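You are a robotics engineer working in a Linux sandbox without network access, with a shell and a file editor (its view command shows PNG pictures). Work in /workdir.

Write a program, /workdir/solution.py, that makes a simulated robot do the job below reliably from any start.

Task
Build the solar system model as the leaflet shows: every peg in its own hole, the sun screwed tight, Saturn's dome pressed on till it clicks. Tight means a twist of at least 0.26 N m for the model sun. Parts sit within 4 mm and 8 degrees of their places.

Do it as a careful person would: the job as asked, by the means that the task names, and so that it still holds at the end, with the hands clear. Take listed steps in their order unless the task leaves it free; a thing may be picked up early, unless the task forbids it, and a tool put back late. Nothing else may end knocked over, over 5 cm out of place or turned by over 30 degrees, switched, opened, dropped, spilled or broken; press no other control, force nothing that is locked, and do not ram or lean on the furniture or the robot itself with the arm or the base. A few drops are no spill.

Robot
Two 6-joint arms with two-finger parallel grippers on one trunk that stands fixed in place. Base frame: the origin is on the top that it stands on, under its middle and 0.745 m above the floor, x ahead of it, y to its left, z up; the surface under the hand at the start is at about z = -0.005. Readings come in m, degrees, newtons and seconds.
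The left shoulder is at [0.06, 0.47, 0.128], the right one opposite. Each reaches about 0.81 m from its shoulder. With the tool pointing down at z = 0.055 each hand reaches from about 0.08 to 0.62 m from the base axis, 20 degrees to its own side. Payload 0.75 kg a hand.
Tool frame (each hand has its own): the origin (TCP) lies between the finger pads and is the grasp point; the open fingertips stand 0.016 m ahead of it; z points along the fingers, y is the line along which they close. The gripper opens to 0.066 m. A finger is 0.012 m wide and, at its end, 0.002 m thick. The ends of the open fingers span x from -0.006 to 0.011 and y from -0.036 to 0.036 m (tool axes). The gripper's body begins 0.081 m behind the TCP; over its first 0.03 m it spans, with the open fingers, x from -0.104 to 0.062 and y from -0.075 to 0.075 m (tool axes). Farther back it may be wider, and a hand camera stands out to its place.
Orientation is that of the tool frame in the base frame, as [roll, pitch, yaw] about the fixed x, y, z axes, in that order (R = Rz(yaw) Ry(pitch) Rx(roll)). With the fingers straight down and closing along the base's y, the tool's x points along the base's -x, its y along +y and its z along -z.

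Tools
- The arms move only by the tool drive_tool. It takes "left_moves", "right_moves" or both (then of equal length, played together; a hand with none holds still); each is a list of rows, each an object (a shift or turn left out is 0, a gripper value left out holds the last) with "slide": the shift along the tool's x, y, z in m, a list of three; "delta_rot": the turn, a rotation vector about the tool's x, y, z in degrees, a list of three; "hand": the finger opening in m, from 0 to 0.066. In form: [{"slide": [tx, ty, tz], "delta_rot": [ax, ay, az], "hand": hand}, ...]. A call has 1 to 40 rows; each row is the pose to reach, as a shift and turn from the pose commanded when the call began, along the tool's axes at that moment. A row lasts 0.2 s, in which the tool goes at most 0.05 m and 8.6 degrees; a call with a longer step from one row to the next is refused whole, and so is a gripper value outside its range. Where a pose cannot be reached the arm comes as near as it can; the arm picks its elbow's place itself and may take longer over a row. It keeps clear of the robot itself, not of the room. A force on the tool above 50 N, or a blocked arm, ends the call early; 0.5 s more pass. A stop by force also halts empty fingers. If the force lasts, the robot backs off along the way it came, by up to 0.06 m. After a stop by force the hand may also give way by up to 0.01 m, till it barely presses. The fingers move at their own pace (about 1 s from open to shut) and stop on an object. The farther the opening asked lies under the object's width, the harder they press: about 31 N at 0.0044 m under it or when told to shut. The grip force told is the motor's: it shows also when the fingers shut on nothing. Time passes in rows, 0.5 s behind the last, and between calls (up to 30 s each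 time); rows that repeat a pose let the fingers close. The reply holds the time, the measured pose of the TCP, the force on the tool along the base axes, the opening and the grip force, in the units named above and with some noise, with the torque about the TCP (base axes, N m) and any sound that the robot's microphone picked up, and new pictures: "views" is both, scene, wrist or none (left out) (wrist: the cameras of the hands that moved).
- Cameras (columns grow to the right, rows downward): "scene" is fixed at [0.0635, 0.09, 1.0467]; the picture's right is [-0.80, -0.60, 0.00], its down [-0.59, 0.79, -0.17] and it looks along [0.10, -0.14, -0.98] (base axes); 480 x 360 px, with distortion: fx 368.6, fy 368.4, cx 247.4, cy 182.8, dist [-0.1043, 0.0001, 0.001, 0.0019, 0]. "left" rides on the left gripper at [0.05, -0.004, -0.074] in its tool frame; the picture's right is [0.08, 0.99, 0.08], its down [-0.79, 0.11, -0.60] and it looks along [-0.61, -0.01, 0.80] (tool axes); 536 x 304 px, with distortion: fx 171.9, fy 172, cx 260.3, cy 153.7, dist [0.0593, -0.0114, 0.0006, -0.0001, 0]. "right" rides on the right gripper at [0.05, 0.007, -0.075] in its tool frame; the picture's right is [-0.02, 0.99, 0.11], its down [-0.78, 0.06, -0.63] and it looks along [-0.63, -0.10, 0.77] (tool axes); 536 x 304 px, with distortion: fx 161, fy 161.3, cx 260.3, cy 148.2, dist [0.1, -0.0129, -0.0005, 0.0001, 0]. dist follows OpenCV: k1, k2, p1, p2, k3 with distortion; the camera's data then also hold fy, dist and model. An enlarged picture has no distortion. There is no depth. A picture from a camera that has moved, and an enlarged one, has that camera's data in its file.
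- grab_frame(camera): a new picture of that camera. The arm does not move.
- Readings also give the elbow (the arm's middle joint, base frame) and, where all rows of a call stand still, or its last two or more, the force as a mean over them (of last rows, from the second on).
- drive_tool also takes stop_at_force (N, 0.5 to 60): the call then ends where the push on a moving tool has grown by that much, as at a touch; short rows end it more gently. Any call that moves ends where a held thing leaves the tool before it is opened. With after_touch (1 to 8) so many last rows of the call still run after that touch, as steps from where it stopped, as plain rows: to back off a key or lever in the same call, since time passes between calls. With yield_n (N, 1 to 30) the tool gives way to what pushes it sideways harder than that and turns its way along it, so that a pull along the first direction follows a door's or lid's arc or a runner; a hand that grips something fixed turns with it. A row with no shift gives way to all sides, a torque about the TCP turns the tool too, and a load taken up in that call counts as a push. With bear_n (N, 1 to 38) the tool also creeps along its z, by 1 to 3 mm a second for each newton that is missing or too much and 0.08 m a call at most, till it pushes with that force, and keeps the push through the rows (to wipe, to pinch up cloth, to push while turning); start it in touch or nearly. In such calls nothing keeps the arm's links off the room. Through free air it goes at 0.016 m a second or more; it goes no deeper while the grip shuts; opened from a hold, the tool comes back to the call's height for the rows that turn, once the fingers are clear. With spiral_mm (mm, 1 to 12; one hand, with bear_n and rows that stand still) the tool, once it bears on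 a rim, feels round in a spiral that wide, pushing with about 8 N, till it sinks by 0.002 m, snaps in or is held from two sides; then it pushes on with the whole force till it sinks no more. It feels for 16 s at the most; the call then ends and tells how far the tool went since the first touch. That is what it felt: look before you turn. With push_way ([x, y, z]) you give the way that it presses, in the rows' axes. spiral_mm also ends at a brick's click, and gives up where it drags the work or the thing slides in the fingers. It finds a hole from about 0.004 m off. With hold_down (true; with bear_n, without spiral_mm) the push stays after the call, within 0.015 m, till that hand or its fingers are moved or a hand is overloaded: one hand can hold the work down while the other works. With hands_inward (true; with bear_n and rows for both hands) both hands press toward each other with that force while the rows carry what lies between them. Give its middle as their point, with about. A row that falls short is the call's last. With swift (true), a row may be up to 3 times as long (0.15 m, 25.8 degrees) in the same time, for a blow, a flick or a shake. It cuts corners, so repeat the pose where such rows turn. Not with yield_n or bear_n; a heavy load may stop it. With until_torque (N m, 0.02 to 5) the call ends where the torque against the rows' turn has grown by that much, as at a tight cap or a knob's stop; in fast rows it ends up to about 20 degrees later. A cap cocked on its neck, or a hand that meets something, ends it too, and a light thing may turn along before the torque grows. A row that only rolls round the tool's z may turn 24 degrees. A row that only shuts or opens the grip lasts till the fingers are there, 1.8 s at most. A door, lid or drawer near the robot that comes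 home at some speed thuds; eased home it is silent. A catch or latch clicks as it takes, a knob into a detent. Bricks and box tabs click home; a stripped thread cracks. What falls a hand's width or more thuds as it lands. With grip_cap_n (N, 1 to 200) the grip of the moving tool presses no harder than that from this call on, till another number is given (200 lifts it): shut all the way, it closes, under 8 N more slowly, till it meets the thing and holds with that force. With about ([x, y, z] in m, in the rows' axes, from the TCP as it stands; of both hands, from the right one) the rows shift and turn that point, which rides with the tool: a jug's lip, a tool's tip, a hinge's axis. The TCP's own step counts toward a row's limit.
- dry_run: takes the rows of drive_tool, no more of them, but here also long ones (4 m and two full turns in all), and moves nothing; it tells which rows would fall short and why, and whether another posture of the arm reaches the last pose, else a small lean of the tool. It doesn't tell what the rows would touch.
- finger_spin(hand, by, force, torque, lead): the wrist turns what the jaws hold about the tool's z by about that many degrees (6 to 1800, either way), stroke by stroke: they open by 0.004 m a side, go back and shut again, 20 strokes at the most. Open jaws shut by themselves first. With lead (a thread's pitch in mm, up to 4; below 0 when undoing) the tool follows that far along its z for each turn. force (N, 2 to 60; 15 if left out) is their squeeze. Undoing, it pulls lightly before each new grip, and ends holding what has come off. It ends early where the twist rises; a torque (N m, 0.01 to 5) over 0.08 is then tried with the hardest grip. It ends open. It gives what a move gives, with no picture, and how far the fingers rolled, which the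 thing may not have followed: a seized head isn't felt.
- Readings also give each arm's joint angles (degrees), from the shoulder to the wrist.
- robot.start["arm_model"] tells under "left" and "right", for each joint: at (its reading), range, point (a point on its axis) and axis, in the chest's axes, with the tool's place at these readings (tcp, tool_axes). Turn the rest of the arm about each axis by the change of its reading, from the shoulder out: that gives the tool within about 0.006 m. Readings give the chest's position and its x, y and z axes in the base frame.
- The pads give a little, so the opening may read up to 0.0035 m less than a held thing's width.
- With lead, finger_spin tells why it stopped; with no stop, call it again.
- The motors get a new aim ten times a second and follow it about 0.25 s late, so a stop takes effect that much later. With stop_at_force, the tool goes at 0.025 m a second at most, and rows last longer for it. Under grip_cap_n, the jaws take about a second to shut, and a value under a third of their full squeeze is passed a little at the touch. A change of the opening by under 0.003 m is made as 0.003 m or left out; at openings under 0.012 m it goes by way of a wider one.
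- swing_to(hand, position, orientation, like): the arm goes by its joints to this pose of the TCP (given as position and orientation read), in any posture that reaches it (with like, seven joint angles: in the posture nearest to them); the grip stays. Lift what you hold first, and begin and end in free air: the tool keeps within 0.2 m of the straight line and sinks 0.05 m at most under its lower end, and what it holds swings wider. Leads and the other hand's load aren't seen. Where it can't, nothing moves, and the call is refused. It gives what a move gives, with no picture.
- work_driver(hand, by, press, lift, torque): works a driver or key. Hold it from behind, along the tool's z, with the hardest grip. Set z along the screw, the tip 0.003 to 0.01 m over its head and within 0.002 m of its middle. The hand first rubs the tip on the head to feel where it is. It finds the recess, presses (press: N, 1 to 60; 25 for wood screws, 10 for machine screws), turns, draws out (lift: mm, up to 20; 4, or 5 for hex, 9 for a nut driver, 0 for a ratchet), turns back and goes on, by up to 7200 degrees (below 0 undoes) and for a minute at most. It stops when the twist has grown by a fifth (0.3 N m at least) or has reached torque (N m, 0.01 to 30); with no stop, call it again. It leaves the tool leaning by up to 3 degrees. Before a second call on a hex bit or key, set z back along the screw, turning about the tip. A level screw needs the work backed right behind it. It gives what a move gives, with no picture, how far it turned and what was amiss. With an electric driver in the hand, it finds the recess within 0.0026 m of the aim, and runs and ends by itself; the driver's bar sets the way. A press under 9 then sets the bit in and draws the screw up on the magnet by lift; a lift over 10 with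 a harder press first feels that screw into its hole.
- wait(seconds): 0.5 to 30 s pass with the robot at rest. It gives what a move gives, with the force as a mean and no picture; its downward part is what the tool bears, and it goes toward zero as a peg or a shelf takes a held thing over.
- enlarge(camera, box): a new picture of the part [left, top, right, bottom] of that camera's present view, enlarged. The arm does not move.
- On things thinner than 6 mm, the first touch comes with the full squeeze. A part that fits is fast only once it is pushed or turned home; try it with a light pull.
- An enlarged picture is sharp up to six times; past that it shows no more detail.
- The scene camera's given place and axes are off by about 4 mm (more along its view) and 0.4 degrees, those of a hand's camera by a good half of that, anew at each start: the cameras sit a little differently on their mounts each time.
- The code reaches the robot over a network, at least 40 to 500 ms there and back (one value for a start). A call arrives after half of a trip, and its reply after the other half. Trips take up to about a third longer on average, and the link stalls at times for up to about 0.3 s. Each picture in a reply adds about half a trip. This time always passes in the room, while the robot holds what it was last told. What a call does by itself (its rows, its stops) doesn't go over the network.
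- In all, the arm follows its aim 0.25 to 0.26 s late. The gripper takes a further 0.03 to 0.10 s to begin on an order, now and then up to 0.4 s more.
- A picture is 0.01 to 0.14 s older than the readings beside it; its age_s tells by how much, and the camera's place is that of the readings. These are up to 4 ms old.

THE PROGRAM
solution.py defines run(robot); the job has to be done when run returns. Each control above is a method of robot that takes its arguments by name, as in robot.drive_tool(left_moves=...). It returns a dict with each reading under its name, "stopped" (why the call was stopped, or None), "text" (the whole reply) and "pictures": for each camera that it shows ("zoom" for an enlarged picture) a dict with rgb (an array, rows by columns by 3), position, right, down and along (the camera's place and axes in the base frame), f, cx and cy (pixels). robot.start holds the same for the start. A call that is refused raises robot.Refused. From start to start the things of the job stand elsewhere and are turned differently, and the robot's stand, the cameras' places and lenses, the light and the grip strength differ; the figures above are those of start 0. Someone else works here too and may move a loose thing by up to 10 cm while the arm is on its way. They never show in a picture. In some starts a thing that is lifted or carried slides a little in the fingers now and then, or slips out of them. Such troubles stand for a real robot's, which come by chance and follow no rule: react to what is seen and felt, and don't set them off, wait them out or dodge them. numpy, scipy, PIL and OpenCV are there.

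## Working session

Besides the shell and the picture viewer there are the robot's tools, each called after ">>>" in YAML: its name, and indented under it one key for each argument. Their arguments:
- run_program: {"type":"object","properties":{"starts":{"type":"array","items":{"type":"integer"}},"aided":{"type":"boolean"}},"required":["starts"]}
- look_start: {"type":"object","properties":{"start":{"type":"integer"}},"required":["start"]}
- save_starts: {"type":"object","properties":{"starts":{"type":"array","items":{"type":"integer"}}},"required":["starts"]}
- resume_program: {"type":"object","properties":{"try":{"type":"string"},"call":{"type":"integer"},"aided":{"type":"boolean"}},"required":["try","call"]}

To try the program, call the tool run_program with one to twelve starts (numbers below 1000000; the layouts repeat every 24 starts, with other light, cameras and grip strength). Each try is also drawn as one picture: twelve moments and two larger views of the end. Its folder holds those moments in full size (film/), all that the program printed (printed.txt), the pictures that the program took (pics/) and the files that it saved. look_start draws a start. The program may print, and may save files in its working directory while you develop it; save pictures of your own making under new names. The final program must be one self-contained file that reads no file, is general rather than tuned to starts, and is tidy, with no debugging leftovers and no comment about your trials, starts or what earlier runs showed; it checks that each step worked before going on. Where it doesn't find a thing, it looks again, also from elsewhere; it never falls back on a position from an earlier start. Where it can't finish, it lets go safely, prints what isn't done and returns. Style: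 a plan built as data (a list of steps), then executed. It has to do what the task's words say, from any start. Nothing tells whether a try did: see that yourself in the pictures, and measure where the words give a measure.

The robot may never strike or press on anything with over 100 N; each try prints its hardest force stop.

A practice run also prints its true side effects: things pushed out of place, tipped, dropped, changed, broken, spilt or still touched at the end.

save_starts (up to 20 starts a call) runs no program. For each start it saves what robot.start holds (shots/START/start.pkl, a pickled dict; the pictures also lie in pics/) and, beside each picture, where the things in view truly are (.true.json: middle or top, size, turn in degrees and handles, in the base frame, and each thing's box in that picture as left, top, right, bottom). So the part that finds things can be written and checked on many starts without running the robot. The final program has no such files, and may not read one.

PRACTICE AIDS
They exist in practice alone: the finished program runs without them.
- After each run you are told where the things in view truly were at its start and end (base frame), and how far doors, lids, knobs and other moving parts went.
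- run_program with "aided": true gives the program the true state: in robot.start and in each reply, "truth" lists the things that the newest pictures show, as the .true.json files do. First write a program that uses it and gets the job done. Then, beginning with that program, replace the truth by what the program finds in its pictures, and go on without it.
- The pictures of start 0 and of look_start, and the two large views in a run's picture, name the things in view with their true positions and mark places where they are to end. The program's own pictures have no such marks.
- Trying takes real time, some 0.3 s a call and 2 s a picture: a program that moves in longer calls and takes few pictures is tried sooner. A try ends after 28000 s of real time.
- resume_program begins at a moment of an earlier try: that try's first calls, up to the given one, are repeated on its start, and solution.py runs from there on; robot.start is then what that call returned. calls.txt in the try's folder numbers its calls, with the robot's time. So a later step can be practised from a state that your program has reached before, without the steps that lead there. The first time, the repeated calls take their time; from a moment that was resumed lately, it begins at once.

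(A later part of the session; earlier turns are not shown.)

>>> run_program:
  starts: [164,165,166,167,168,169,170,172,173,174,175,176]

```text
start 164: the program ran to its end; ended at 1475 s after 995 calls; force stops 0; side effects: none; picture: runs/047_start164/film.png
truly, at the start (base frame, m): model mercury middle [0.146, -0.134, 0.023], turned 55.0 degrees; model venus middle [0.402, 0.386, 0.025], turned -3.0 degrees; model earth middle [0.215, -0.277, 0.026], turned -28.0 degrees; model mars middle [0.477, 0.286, 0.03], turned -13.0 degrees; model jupiter middle [0.366, -0.09, 0.038], turned 50.0 degrees; saturn bowl middle [0.325, 0.345, 0.033], turned 1.0 degrees; model uranus middle [0.172, 0.156, 0.028], turned -171.0 degrees; model neptune middle [0.485, 0.186, 0.034], turned 84.0 degrees; model moon middle [0.241, 0.308, 0.028], turned 173.0 degrees; saturn ring middle [0.337, -0.191, 0.017], turned 87.0 degrees; model sun middle [0.429, -0.105, 0.033], turned 154.0 degrees; saturn dome middle [0.416, -0.195, 0.027], turned -93.0 degrees; orbit disc middle [0.353, 0.059, 0.019], turned -93.0 degrees; cream work board middle [0.353, 0.059, 0.011], turned -93.0 degrees; solar system leaflet middle [0.599, 0.114, 0.131], turned -93.0 degrees; pink t-shirt middle [0.362, -0.417, 0.031], its own corners (two of the hem, then the upper outer ends) [[0.363, -0.496, 0.0], [0.357, -0.424, 0.0], [0.462, -0.372, 0.0], [0.283, -0.468, 0.0]], the middle of its top edge [0.388, -0.334, 0.004], 20% lying open
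truly, at the end (base frame, m): model mercury middle [0.312, 0.078, 0.033], turned 128.0 degrees; model venus middle [0.324, 0.018, 0.036], turned -153.0 degrees; model earth middle [0.333, 0.118, 0.036], turned -129.0 degrees; model mars middle [0.286, 0.04, 0.035], turned 32.0 degrees; model jupiter middle [0.403, 0.118, 0.043], turned 4.0 degrees; saturn bowl middle [0.408, -0.001, 0.037], turned 164.0 degrees; model uranus middle [0.339, -0.03, 0.039], turned -45.0 degrees; model neptune middle [0.449, 0.065, 0.038], turned 31.0 degrees; model moon middle [0.3, 0.131, 0.033], turned -100.0 degrees; saturn ring middle [0.408, -0.001, 0.057], turned -168.0 degrees; model sun middle [0.351, 0.061, 0.051], turned -126.0 degrees; saturn dome middle [0.408, -0.001, 0.069], turned -32.0 degrees; pink t-shirt middle [0.362, -0.417, 0.031], its own corners (two of the hem, then the upper outer ends) [[0.363, -0.496, 0.0], [0.357, -0.424, 0.0], [0.462, -0.372, 0.0], [0.283, -0.468, 0.0]], the middle of its top edge [0.388, -0.334, 0.004], 20% lying open; cream work board middle [0.353, 0.06, 0.011], turned -93.0 degrees; orbit disc middle [0.351, 0.061, 0.019], turned -93.0 degrees
Trouble: the bowl is not where it was
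The model is built.

start 165: the program ran to its end; ended at 1288 s after 871 calls; force stops 0; side effects: none; picture: runs/047_start165/film.png
truly, at the start (base frame, m): model mercury middle [0.298, -0.307, 0.021], turned 127.0 degrees; model venus middle [0.383, 0.379, 0.005], turned 179.0 degrees; model earth middle [0.174, -0.261, 0.024], turned -134.0 degrees; model mars middle [0.436, 0.251, 0.028], turned 25.0 degrees; model jupiter middle [0.362, 0.265, 0.037], turned -144.0 degrees; saturn bowl middle [0.324, -0.149, 0.031], turned 63.0 degrees; model uranus middle [0.104, 0.104, 0.026], turned 31.0 degrees; model neptune middle [0.444, 0.376, 0.026], turned 107.0 degrees; model moon middle [0.186, 0.284, 0.02], turned 178.0 degrees; saturn ring middle [0.324, -0.229, 0.014], turned 91.0 degrees; model sun middle [0.379, -0.118, 0.023], turned -167.0 degrees; saturn dome middle [0.407, -0.231, 0.025], turned -177.0 degrees; orbit disc middle [0.333, 0.04, 0.016], turned -91.0 degrees; cream work board middle [0.333, 0.04, 0.007], turned -91.0 degrees; solar system leaflet middle [0.612, 0.055, 0.127], turned -91.0 degrees; pink t-shirt middle [0.354, -0.435, 0.026], its own corners (two of the hem, then the upper outer ends) [[0.357, -0.514, -0.004], [0.35, -0.442, -0.005], [0.453, -0.388, -0.005], [0.276, -0.488, -0.005]], the middle of its top edge [0.378, -0.352, -0.001], 20% lying open
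truly, at the end (base frame, m): model mercury middle [0.289, 0.059, 0.032], turned 55.0 degrees; model venus middle [0.303, -0.005, 0.034], turned 117.0 degrees; model earth middle [0.311, 0.103, 0.035], turned 116.0 degrees; model mars middle [0.262, 0.019, 0.033], turned 63.0 degrees; model jupiter middle [0.386, 0.105, 0.042], turned -146.0 degrees; saturn bowl middle [0.395, -0.023, 0.036], turned 30.0 degrees; model uranus middle [0.321, -0.056, 0.037], turned 14.0 degrees; model neptune middle [0.437, 0.049, 0.037], turned -39.0 degrees; model moon middle [0.274, 0.116, 0.031], turned 71.0 degrees; saturn ring middle [0.394, -0.023, 0.057], turned 41.0 degrees; model sun middle [0.331, 0.042, 0.051], turned -158.0 degrees; saturn dome middle [0.394, -0.023, 0.07], turned -132.0 degrees; pink t-shirt middle [0.354, -0.435, 0.026], its own corners (two of the hem, then the upper outer ends) [[0.357, -0.514, -0.004], [0.35, -0.442, -0.005], [0.453, -0.388, -0.005], [0.276, -0.488, -0.005]], the middle of its top edge [0.378, -0.352, -0.001], 20% lying open
Trouble: the sun slipped out of the fingers
The model is built.

start 166: the program ran to its end; ended at 1096 s after 787 calls; force stops 0; side effects: none; picture: runs/047_start166/film.png
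truly, at the start (base frame, m): model mercury middle [0.251, 0.273, 0.027], turned -38.0 degrees; model venus middle [0.296, 0.261, 0.029], turned 169.0 degrees; model earth middle [0.158, -0.073, 0.024], turned -112.0 degrees; model mars middle [0.211, -0.215, 0.028], turned -84.0 degrees; model jupiter middle [0.42, 0.211, 0.037], turned -167.0 degrees; saturn bowl middle [0.319, -0.218, 0.031], turned -71.0 degrees; model uranus middle [0.145, 0.058, 0.026], turned 74.0 degrees; model neptune middle [0.317, 0.211, 0.032], turned 35.0 degrees; model moon middle [0.153, 0.233, 0.026], turned -15.0 degrees; saturn ring middle [0.326, -0.295, 0.015], turned 103.0 degrees; model sun middle [0.408, -0.231, 0.031], turned -118.0 degrees; saturn dome middle [0.408, -0.288, 0.025], turned -85.0 degrees; orbit disc middle [0.308, -0.034, 0.016], turned -85.0 degrees; cream work board middle [0.308, -0.034, 0.008], turned -85.0 degrees; solar system leaflet middle [0.56, -0.016, 0.128], turned -86.0 degrees; pink t-shirt middle [0.38, -0.504, 0.027], its own corners (two of the hem, then the upper outer ends) [[0.392, -0.582, -0.003], [0.377, -0.511, -0.004], [0.474, -0.446, -0.004], [0.308, -0.565, -0.004]], the middle of its top edge [0.395, -0.419, 0.0], 20% lying open
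truly, at the end (base frame, m): model mercury middle [0.262, -0.026, 0.031], turned 95.0 degrees; model venus middle [0.284, -0.085, 0.034], turned -162.0 degrees; model earth middle [0.279, 0.019, 0.035], turned -87.0 degrees; model mars middle [0.241, -0.067, 0.033], turned 123.0 degrees; model jupiter middle [0.351, 0.03, 0.042], turned 147.0 degrees; saturn bowl middle [0.373, -0.092, 0.036], turned 73.0 degrees; model uranus middle [0.307, -0.133, 0.037], turned 82.0 degrees; model neptune middle [0.407, -0.017, 0.036], turned 77.0 degrees; model moon middle [0.242, 0.028, 0.031], turned 103.0 degrees; saturn ring middle [0.373, -0.093, 0.056], turned 63.0 degrees; model sun middle [0.306, -0.036, 0.05], turned -34.0 degrees; saturn dome middle [0.372, -0.092, 0.069], turned 165.0 degrees; pink t-shirt middle [0.38, -0.504, 0.027], its own corners (two of the hem, then the upper outer ends) [[0.392, -0.582, -0.003], [0.377, -0.511, -0.004], [0.474, -0.446, -0.004], [0.308, -0.565, -0.004]], the middle of its top edge [0.395, -0.419, 0.0], 20% lying open
The model is built.

start 167: the program ran to its end; ended at 1166 s after 839 calls; force stops 0; side effects: none; picture: runs/047_start167/film.png
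truly, at the start (base frame, m): model mercury middle [0.195, -0.335, 0.029], turned 117.0 degrees; model venus middle [0.346, 0.139, 0.032], turned 30.0 degrees; model earth middle [0.161, -0.271, 0.027], turned -109.0 degrees; model mars middle [0.408, 0.154, 0.031], turned 56.0 degrees; model jupiter middle [0.245, 0.331, 0.034], turned -99.0 degrees; saturn bowl middle [0.305, -0.215, 0.034], turned -108.0 degrees; model uranus middle [0.307, 0.24, 0.035], turned 92.0 degrees; model neptune middle [0.197, 0.177, 0.035], turned -63.0 degrees; model moon middle [0.168, 0.238, 0.029], turned 35.0 degrees; saturn ring middle [0.308, -0.294, 0.017], turned 86.0 degrees; model sun middle [0.417, -0.202, 0.026], turned 93.0 degrees; saturn dome middle [0.391, -0.291, 0.028], turned -88.0 degrees; orbit disc middle [0.303, -0.028, 0.019], turned -88.0 degrees; cream work board middle [0.303, -0.028, 0.01], turned -88.0 degrees; solar system leaflet middle [0.565, 0.08, 0.13], turned -89.0 degrees; pink t-shirt middle [0.351, -0.502, 0.029], its own corners (two of the hem, then the upper outer ends) [[0.358, -0.58, -0.001], [0.347, -0.509, -0.001], [0.447, -0.449, -0.001], [0.276, -0.559, -0.001]], the middle of its top edge [0.37, -0.417, 0.003], 20% lying open
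truly, at the end (base frame, m): model mercury middle [0.258, -0.016, 0.034], turned 177.0 degrees; model venus middle [0.275, -0.079, 0.037], turned 74.0 degrees; model earth middle [0.278, 0.027, 0.038], turned 40.0 degrees; model mars middle [0.233, -0.057, 0.036], turned 86.0 degrees; model jupiter middle [0.352, 0.032, 0.045], turned 117.0 degrees; saturn bowl middle [0.365, -0.093, 0.039], turned 31.0 degrees; model uranus middle [0.294, -0.129, 0.04], turned 160.0 degrees; model neptune middle [0.405, -0.021, 0.04], turned -1.0 degrees; model moon middle [0.242, 0.039, 0.034], turned 159.0 degrees; saturn ring middle [0.366, -0.093, 0.06], turned 38.0 degrees; model sun middle [0.301, -0.031, 0.053], turned -162.0 degrees; saturn dome middle [0.366, -0.093, 0.072], turned 171.0 degrees; pink t-shirt middle [0.351, -0.502, 0.029], its own corners (two of the hem, then the upper outer ends) [[0.358, -0.58, -0.001], [0.347, -0.509, -0.001], [0.447, -0.449, -0.001], [0.276, -0.559, -0.001]], the middle of its top edge [0.37, -0.417, 0.003], 20% lying open
Trouble: the jupiter is not where it was
The model is built.

start 168: the program ran to its end; ended at 1159 s after 835 calls; force stops 0; side effects: none; picture: runs/047_start168/film.png
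truly, at the start (base frame, m): model mercury middle [0.19, -0.337, 0.026], turned 104.0 degrees; model venus middle [0.369, 0.319, 0.022], turned -45.0 degrees; model earth middle [0.111, -0.192, 0.023], turned -79.0 degrees; model mars middle [0.457, 0.118, 0.021], turned 122.0 degrees; model jupiter middle [0.338, 0.204, 0.035], turned 69.0 degrees; saturn bowl middle [0.307, -0.221, 0.03], turned -39.0 degrees; model uranus middle [0.175, 0.168, 0.025], turned -103.0 degrees; model neptune middle [0.438, 0.28, 0.025], turned 164.0 degrees; saturn ring middle [0.301, -0.314, 0.014], turned 70.0 degrees; model sun middle [0.386, -0.261, 0.03], turned 131.0 degrees; saturn dome middle [0.382, -0.316, 0.024], turned -91.0 degrees; orbit disc middle [0.312, -0.06, 0.016], turned -91.0 degrees; cream work board middle [0.312, -0.06, 0.007], turned -91.0 degrees; solar system leaflet middle [0.581, -0.065, 0.128], turned -91.0 degrees; pink t-shirt middle [0.332, -0.535, 0.027], its own corners (two of the hem, then the upper outer ends) [[0.335, -0.614, -0.003], [0.328, -0.542, -0.004], [0.431, -0.488, -0.004], [0.254, -0.588, -0.004]], the middle of its top edge [0.356, -0.452, 0.0], 20% lying open
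truly, at the end (base frame, m): model mercury middle [0.267, -0.05, 0.03], turned 153.0 degrees; model venus middle [0.28, -0.111, 0.033], turned -33.0 degrees; model earth middle [0.288, -0.009, 0.033], turned -74.0 degrees; model mars middle [0.24, -0.088, 0.032], turned 109.0 degrees; model jupiter middle [0.36, -0.008, 0.04], turned 114.0 degrees; saturn bowl middle [0.365, -0.129, 0.034], turned -68.0 degrees; model uranus middle [0.296, -0.159, 0.036], turned -62.0 degrees; model neptune middle [0.406, -0.061, 0.035], turned 174.0 degrees; saturn ring middle [0.365, -0.13, 0.055], turned -86.0 degrees; model sun middle [0.307, -0.066, 0.048], turned -71.0 degrees; saturn dome middle [0.365, -0.129, 0.067], turned -116.0 degrees; pink t-shirt middle [0.332, -0.535, 0.027], its own corners (two of the hem, then the upper outer ends) [[0.335, -0.614, -0.003], [0.328, -0.542, -0.004], [0.431, -0.488, -0.004], [0.254, -0.588, -0.004]], the middle of its top edge [0.356, -0.452, 0.0], 20% lying open; orbit disc middle [0.307, -0.066, 0.016], turned -92.0 degrees
The model is built.

start 169: the program ran to its end; ended at 1127 s after 815 calls; force stops 0; side effects: none; picture: runs/047_start169/film.png
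truly, at the start (base frame, m): model mercury middle [0.134, -0.288, 0.016], turned -13.0 degrees; model venus middle [0.424, 0.227, 0.001], turned 93.0 degrees; model earth middle [0.108, -0.087, 0.019], turned -102.0 degrees; model mars middle [0.317, 0.333, 0.017], turned -170.0 degrees; saturn bowl middle [0.354, -0.188, 0.025], turned 124.0 degrees; model uranus middle [0.104, 0.006, 0.021], turned -32.0 degrees; model neptune middle [0.3, 0.195, 0.026], turned 148.0 degrees; saturn ring middle [0.32, -0.26, 0.01], turned 110.0 degrees; model sun middle [0.421, -0.186, 0.018], turned 106.0 degrees; saturn dome middle [0.398, -0.253, 0.02], turned -85.0 degrees; orbit disc middle [0.301, -0.012, 0.012], turned -85.0 degrees; cream work board middle [0.301, -0.012, 0.004], turned -85.0 degrees; solar system leaflet middle [0.565, -0.04, 0.124], turned -84.0 degrees; pink t-shirt middle [0.376, -0.482, 0.023], its own corners (two of the hem, then the upper outer ends) [[0.389, -0.56, -0.007], [0.373, -0.489, -0.007], [0.47, -0.423, -0.007], [0.305, -0.543, -0.007]], the middle of its top edge [0.391, -0.396, -0.003], 20% lying open
truly, at the end (base frame, m): model mercury middle [0.259, -0.003, 0.026], turned 140.0 degrees; model venus middle [0.28, -0.06, 0.028], turned 67.0 degrees; model earth middle [0.274, 0.039, 0.029], turned -67.0 degrees; model mars middle [0.239, -0.044, 0.027], turned 83.0 degrees; model jupiter middle [0.344, 0.05, 0.036], turned -144.0 degrees; saturn bowl middle [0.366, -0.067, 0.03], turned 126.0 degrees; model uranus middle [0.302, -0.105, 0.031], turned -79.0 degrees; model neptune middle [0.397, 0.005, 0.031], turned -161.0 degrees; model moon middle [0.24, 0.047, 0.025], turned 43.0 degrees; saturn ring middle [0.366, -0.067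, 0.05], turned 62.0 degrees; model sun middle [0.301, -0.014, 0.044], turned 16.0 degrees; saturn dome middle [0.366, -0.067, 0.062], turned -89.0 degrees; pink t-shirt middle [0.376, -0.482, 0.023], its own corners (two of the hem, then the upper outer ends) [[0.389, -0.56, -0.007], [0.373, -0.489, -0.007], [0.47, -0.423, -0.007], [0.305, -0.543, -0.007]], the middle of its top edge [0.391, -0.396, -0.003], 20% lying open
The model is built.

start 170: the program ran to its end; ended at 1789 s after 1323 calls; force stops 0; side effects: none; picture: runs/047_start170/film.png
truly, at the start (base frame, m): model mercury middle [0.067, -0.033, 0.023], turned 110.0 degrees; model venus middle [0.418, 0.307, 0.032], turned 101.0 degrees; model earth middle [0.18, -0.097, 0.027], turned 128.0 degrees; model mars middle [0.341, 0.361, 0.008], turned -138.0 degrees; model jupiter middle [0.487, 0.413, 0.034], turned 23.0 degrees; saturn bowl middle [0.325, -0.151, 0.034], turned 52.0 degrees; model uranus middle [0.138, 0.163, 0.029], turned 129.0 degrees; model neptune middle [0.458, 0.345, 0.035], turned -43.0 degrees; model moon middle [0.25, 0.304, 0.029], turned 102.0 degrees; saturn ring middle [0.317, -0.231, 0.017], turned -113.0 degrees; model sun middle [0.391, -0.137, 0.033], turned 148.0 degrees; saturn dome middle [0.4, -0.239, 0.028], turned -96.0 degrees; orbit disc middle [0.35, 0.037, 0.019], turned -96.0 degrees; cream work board middle [0.35, 0.037, 0.01], turned -96.0 degrees; solar system leaflet middle [0.617, 0.003, 0.13], turned -94.0 degrees; pink t-shirt middle [0.329, -0.439, 0.029], its own corners (two of the hem, then the upper outer ends) [[0.325, -0.518, -0.001], [0.324, -0.445, -0.002], [0.432, -0.4, -0.002], [0.247, -0.485, -0.002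]], the middle of its top edge [0.361, -0.358, 0.002], 20% lying open
truly, at the end (base frame, m): model mercury middle [0.309, 0.06, 0.034], turned -57.0 degrees; model venus middle [0.317, -0.005, 0.037], turned 49.0 degrees; model earth middle [0.335, 0.101, 0.038], turned 154.0 degrees; model mars middle [0.278, 0.022, 0.036], turned 51.0 degrees; model jupiter middle [0.41, 0.095, 0.045], turned -73.0 degrees; saturn bowl middle [0.405, -0.032, 0.039], turned 4.0 degrees; model uranus middle [0.329, -0.057, 0.04], turned 155.0 degrees; model neptune middle [0.455, 0.035, 0.04], turned -34.0 degrees; model moon middle [0.3, 0.118, 0.034], turned -169.0 degrees; saturn ring middle [0.405, -0.032, 0.06], turned 20.0 degrees; model sun middle [0.349, 0.039, 0.054], turned 103.0 degrees; saturn dome middle [0.405, -0.032, 0.073], turned -167.0 degrees; pink t-shirt middle [0.329, -0.439, 0.029], its own corners (two of the hem, then the upper outer ends) [[0.325, -0.518, -0.001], [0.324, -0.445, -0.002], [0.432, -0.4, -0.002], [0.247, -0.485, -0.002]], the middle of its top edge [0.361, -0.358, 0.002], 20% lying open
Trouble: the sun did not show from nearby
Trouble: the sun is nowhere to be seen
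Trouble: the mars did not show from nearby
The model is built.

start 172: the program ran to its end; ended at 1178 s after 810 calls; force stops 0; side effects: none; picture: runs/047_start172/film.png
truly, at the start (base frame, m): model mercury middle [0.161, -0.286, 0.023], turned 160.0 degrees; model venus middle [0.343, 0.201, 0.031], turned -51.0 degrees; model earth middle [0.173, -0.219, 0.026], turned 177.0 degrees; model mars middle [0.296, 0.3, 0.024], turned -174.0 degrees; model jupiter middle [0.307, -0.209, 0.039], turned 28.0 degrees; saturn bowl middle [0.449, 0.154, 0.033], turned -48.0 degrees; model uranus middle [0.129, 0.024, 0.029], turned -75.0 degrees; model neptune middle [0.455, 0.224, 0.034], turned 54.0 degrees; model moon middle [0.203, 0.197, 0.028], turned 173.0 degrees; saturn ring middle [0.303, -0.303, 0.017], turned 73.0 degrees; model sun middle [0.372, -0.25, 0.033], turned 160.0 degrees; saturn dome middle [0.384, -0.306, 0.027], turned -92.0 degrees; orbit disc middle [0.316, -0.045, 0.019], turned -92.0 degrees; cream work board middle [0.316, -0.045, 0.01], turned -92.0 degrees; solar system leaflet middle [0.586, -0.029, 0.131], turned -92.0 degrees; pink t-shirt middle [0.332, -0.521, 0.03], its own corners (two of the hem, then the upper outer ends) [[0.334, -0.6, -0.001], [0.328, -0.527, -0.001], [0.432, -0.474, -0.001], [0.253, -0.573, -0.001]], the middle of its top edge [0.357, -0.438, 0.003], 20% lying open
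truly, at the end (base frame, m): model mercury middle [0.274, -0.035, 0.034], turned -40.0 degrees; model venus middle [0.287, -0.097, 0.036], turned -20.0 degrees; model earth middle [0.295, 0.006, 0.037], turned 22.0 degrees; model mars middle [0.248, -0.074, 0.035], turned -85.0 degrees; model jupiter middle [0.368, 0.008, 0.044], turned 131.0 degrees; saturn bowl middle [0.374, -0.115, 0.038], turned -131.0 degrees; model uranus middle [0.304, -0.146, 0.039], turned -82.0 degrees; model neptune middle [0.416, -0.046, 0.039], turned -46.0 degrees; model moon middle [0.261, 0.019, 0.033], turned -78.0 degrees; saturn ring middle [0.374, -0.116, 0.059], turned -102.0 degrees; model sun middle [0.315, -0.052, 0.052], turned 132.0 degrees; saturn dome middle [0.374, -0.116, 0.071], turned 137.0 degrees; pink t-shirt middle [0.332, -0.521, 0.03], its own corners (two of the hem, then the upper outer ends) [[0.334, -0.6, -0.001], [0.328, -0.527, -0.001], [0.432, -0.474, -0.001], [0.253, -0.573, -0.001]], the middle of its top edge [0.357, -0.438, 0.003], 20% lying open
The model is built.

start 173: the program ran to its end; ended at 1095 s after 790 calls; force stops 0; side effects: none; picture: runs/047_start173/film.png
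truly, at the start (base frame, m): model mercury middle [0.157, 0.224, 0.025], turned 104.0 degrees; model venus middle [0.364, 0.097, 0.028], turned -59.0 degrees; model earth middle [0.112, -0.091, 0.023], turned -23.0 degrees; model mars middle [0.42, 0.269, 0.021], turned 179.0 degrees; model jupiter middle [0.266, -0.245, 0.035], turned -36.0 degrees; saturn bowl middle [0.241, 0.225, 0.029], turned 50.0 degrees; model uranus middle [0.375, 0.238, 0.031], turned -172.0 degrees; model neptune middle [0.14, 0.153, 0.03], turned 124.0 degrees; model moon middle [0.221, -0.278, 0.025], turned -168.0 degrees; saturn ring middle [0.269, -0.321, 0.014], turned -85.0 degrees; model sun middle [0.37, -0.239, 0.022], turned -118.0 degrees; saturn dome middle [0.348, -0.318, 0.024], turned -88.0 degrees; solar system leaflet middle [0.528, -0.101, 0.128], turned -88.0 degrees; orbit disc middle [0.266, -0.067, 0.016], turned -88.0 degrees; cream work board middle [0.266, -0.067, 0.007], turned -88.0 degrees
truly, at the end (base frame, m): model mercury middle [0.224, -0.056, 0.03], turned 59.0 degrees; model venus middle [0.24, -0.115, 0.032], turned -106.0 degrees; model earth middle [0.243, -0.014, 0.033], turned 161.0 degrees; model mars middle [0.2, -0.095, 0.031], turned -159.0 degrees; model jupiter middle [0.314, -0.009, 0.04], turned -112.0 degrees; saturn bowl middle [0.327, -0.13, 0.034], turned 96.0 degrees; model uranus middle [0.259, -0.163, 0.035], turned -114.0 degrees; model neptune middle [0.364, -0.06, 0.035], turned -162.0 degrees; model moon middle [0.209, -0.004, 0.029], turned -120.0 degrees; saturn ring middle [0.327, -0.129, 0.054], turned -123.0 degrees; model sun middle [0.265, -0.07, 0.048], turned -17.0 degrees; saturn dome middle [0.327, -0.13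, 0.066], turned 155.0 degrees; pink t-shirt middle [0.31, -0.541, 0.027], its own corners (two of the hem, then the upper outer ends) [[0.317, -0.62, -0.004], [0.306, -0.548, -0.004], [0.407, -0.489, -0.004], [0.235, -0.598, -0.004]], the middle of its top edge [0.33, -0.456, 0.0], 20% lying open; orbit disc middle [0.265, -0.07, 0.016], turned -89.0 degrees; solar system leaflet middle [0.528, -0.101, 0.128], turned -88.0 degrees
The model is built.

start 174: the program ran to its end; ended at 1047 s after 776 calls; force stops 0; side effects: none; picture: runs/047_start174/film.png
truly, at the start (base frame, m): model mercury middle [0.314, 0.333, 0.028], turned -44.0 degrees; model venus middle [0.428, 0.205, 0.03], turned 8.0 degrees; model earth middle [0.169, -0.114, 0.025], turned -104.0 degrees; model mars middle [0.207, -0.259, 0.029], turned -157.0 degrees; model jupiter middle [0.399, 0.37, 0.032], turned -66.0 degrees; saturn bowl middle [0.308, -0.117, 0.032], turned -30.0 degrees; model uranus middle [0.178, 0.186, 0.028], turned -39.0 degrees; model neptune middle [0.445, 0.305, 0.033], turned 55.0 degrees; model moon middle [0.233, 0.378, 0.021], turned -30.0 degrees; saturn ring middle [0.307, -0.231, 0.016], turned -81.0 degrees; model sun middle [0.455, -0.157, 0.023], turned -14.0 degrees; saturn dome middle [0.39, -0.234, 0.026], turned -93.0 degrees; orbit disc middle [0.324, 0.031, 0.018], turned -93.0 degrees; cream work board middle [0.324, 0.031, 0.009], turned -93.0 degrees; solar system leaflet middle [0.597, 0.026, 0.129], turned -92.0 degrees; pink t-shirt middle [0.333, -0.444, 0.028], its own corners (two of the hem, then the upper outer ends) [[0.334, -0.524, -0.002], [0.328, -0.451, -0.002], [0.433, -0.4, -0.003], [0.253,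 -0.496, -0.003]], the middle of its top edge [0.359, -0.362, 0.001], 20% lying open
truly, at the end (base frame, m): model mercury middle [0.283, 0.049, 0.033], turned -136.0 degrees; model venus middle [0.295, -0.013, 0.035], turned -14.0 degrees; model earth middle [0.306, 0.091, 0.036], turned -78.0 degrees; model mars middle [0.256, 0.011, 0.034], turned 85.0 degrees; model jupiter middle [0.38, 0.091, 0.043], turned -70.0 degrees; saturn bowl middle [0.384, -0.034, 0.037], turned -64.0 degrees; model uranus middle [0.311, -0.063, 0.038], turned 98.0 degrees; model neptune middle [0.428, 0.035, 0.038], turned -90.0 degrees; model moon middle [0.271, 0.105, 0.032], turned 59.0 degrees; saturn ring middle [0.384, -0.034, 0.058], turned -124.0 degrees; model sun middle [0.325, 0.032, 0.051], turned -129.0 degrees; saturn dome middle [0.384, -0.034, 0.07], turned -114.0 degrees; pink t-shirt middle [0.333, -0.444, 0.028], its own corners (two of the hem, then the upper outer ends) [[0.334, -0.524, -0.002], [0.328, -0.451, -0.002], [0.433, -0.4, -0.003], [0.253, -0.496, -0.003]], the middle of its top edge [0.359, -0.362, 0.001], 20% lying open
The model is built.

start 175: the program ran to its end; ended at 1094 s after 750 calls; force stops 0; side effects: none; picture: runs/047_start175/film.png
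truly, at the start (base frame, m): model mercury middle [0.153, -0.342, 0.018], turned -121.0 degrees; model earth middle [0.249, -0.21, 0.027], turned 59.0 degrees; model mars middle [0.478, 0.186, 0.02], turned 101.0 degrees; model jupiter middle [0.346, 0.245, 0.035], turned -100.0 degrees; saturn bowl middle [0.311, -0.233, 0.028], turned -124.0 degrees; model uranus middle [0.267, 0.136, 0.03], turned 18.0 degrees; model neptune middle [0.431, 0.224, 0.029], turned 74.0 degrees; model moon middle [0.252, 0.235, 0.023], turned 0.0 degrees; saturn ring middle [0.302, -0.337, 0.012], turned -99.0 degrees; model sun middle [0.443, -0.235, 0.019], turned -13.0 degrees; saturn dome middle [0.386, -0.34, 0.022], turned -92.0 degrees; orbit disc middle [0.315, -0.07, 0.014], turned -92.0 degrees; cream work board middle [0.315, -0.07, 0.005], turned -92.0 degrees; pink t-shirt middle [0.33, -0.545, 0.024], its own corners (two of the hem, then the upper outer ends) [[0.333, -0.625, -0.006], [0.326, -0.552, -0.007], [0.43, -0.499, -0.007], [0.252, -0.598, -0.007]], the middle of its top edge [0.356, -0.462, -0.003], 20% lying open; solar system leaflet middle [0.584, -0.136, 0.125], turned -92.0 degrees
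truly, at the end (base frame, m): model mercury middle [0.274, -0.057, 0.029], turned 74.0 degrees; model venus middle [0.288, -0.12, 0.032], turned -107.0 degrees; model earth middle [0.296, -0.013, 0.032], turned 72.0 degrees; model mars middle [0.247, -0.097, 0.03], turned 109.0 degrees; model jupiter middle [0.371, -0.011, 0.04], turned -62.0 degrees; saturn bowl middle [0.379, -0.138, 0.033], turned -164.0 degrees; model uranus middle [0.306, -0.171, 0.035], turned 55.0 degrees; model neptune middle [0.421, -0.066, 0.034], turned 88.0 degrees; model moon middle [0.26, -0.001, 0.028], turned 105.0 degrees; saturn ring middle [0.38, -0.138, 0.055], turned -134.0 degrees; model sun middle [0.316, -0.073, 0.048], turned -168.0 degrees; saturn dome middle [0.379, -0.138, 0.067], turned 144.0 degrees; pink t-shirt middle [0.33, -0.545, 0.024], its own corners (two of the hem, then the upper outer ends) [[0.333, -0.625, -0.006], [0.326, -0.552, -0.007], [0.43, -0.499, -0.007], [0.252, -0.598, -0.007]], the middle of its top edge [0.356, -0.462, -0.003], 20% lying open; orbit disc middle [0.316, -0.073, 0.014], turned -91.0 degrees
The model is built.

start 176: the program ran to its end; ended at 1479 s after 915 calls; force stops 0; side effects: none; picture: runs/047_start176/film.png
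truly, at the start (base frame, m): model mercury middle [0.25, -0.221, 0.024], turned 60.0 degrees; model venus middle [0.349, 0.282, 0.027], turned -171.0 degrees; model earth middle [0.185, -0.146, 0.022], turned 3.0 degrees; model mars middle [0.382, 0.319, 0.02], turned -159.0 degrees; model jupiter middle [0.484, -0.23, 0.034], turned -167.0 degrees; saturn bowl middle [0.341, 0.115, 0.028], turned -2.0 degrees; model uranus middle [0.157, 0.094, 0.024], turned 116.0 degrees; model neptune middle [0.435, 0.309, 0.023], turned -161.0 degrees; model moon middle [0.252, 0.237, 0.023], turned -27.0 degrees; saturn ring middle [0.353, -0.29, 0.012], turned -95.0 degrees; model sun middle [0.412, -0.221, 0.028], turned -47.0 degrees; saturn dome middle [0.434, -0.28, 0.022], turned -83.0 degrees; orbit disc middle [0.327, -0.032, 0.014], turned -83.0 degrees; cream work board middle [0.327, -0.032, 0.006], turned -83.0 degrees; solar system leaflet middle [0.6, -0.016, 0.126], turned -84.0 degrees; pink t-shirt middle [0.414, -0.5, 0.025], its own corners (two of the hem, then the upper outer ends) [[0.428, -0.578, -0.005], [0.411, -0.508, -0.006], [0.506, -0.44, -0.006], [0.344, -0.564, -0.006]], the middle of its top edge [0.427, -0.414, -0.002], 20% lying open
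truly, at the end (base frame, m): model mercury middle [0.284, -0.023, 0.029], turned -108.0 degrees; model venus middle [0.307, -0.082, 0.031], turned -143.0 degrees; model earth middle [0.3, 0.021, 0.032], turned -113.0 degrees; model mars middle [0.264, -0.066, 0.03], turned -106.0 degrees; model jupiter middle [0.371, 0.034, 0.039], turned -54.0 degrees; saturn bowl middle [0.396, -0.087, 0.033], turned 29.0 degrees; model uranus middle [0.331, -0.128, 0.034], turned 120.0 degrees; model neptune middle [0.427, -0.012, 0.034], turned -139.0 degrees; model moon middle [0.263, 0.029, 0.028], turned -147.0 degrees; saturn ring middle [0.396, -0.087, 0.054], turned -134.0 degrees; model sun middle [0.327, -0.033, 0.047], turned 178.0 degrees; saturn dome middle [0.396, -0.087, 0.066], turned 179.0 degrees; pink t-shirt middle [0.414, -0.5, 0.025], its own corners (two of the hem, then the upper outer ends) [[0.428, -0.578, -0.005], [0.411, -0.508, -0.006], [0.506, -0.44, -0.006], [0.344, -0.564, -0.006]], the middle of its top edge [0.427, -0.414, -0.002], 20% lying open
Trouble: the sun does not go into its place
The model is built.
```

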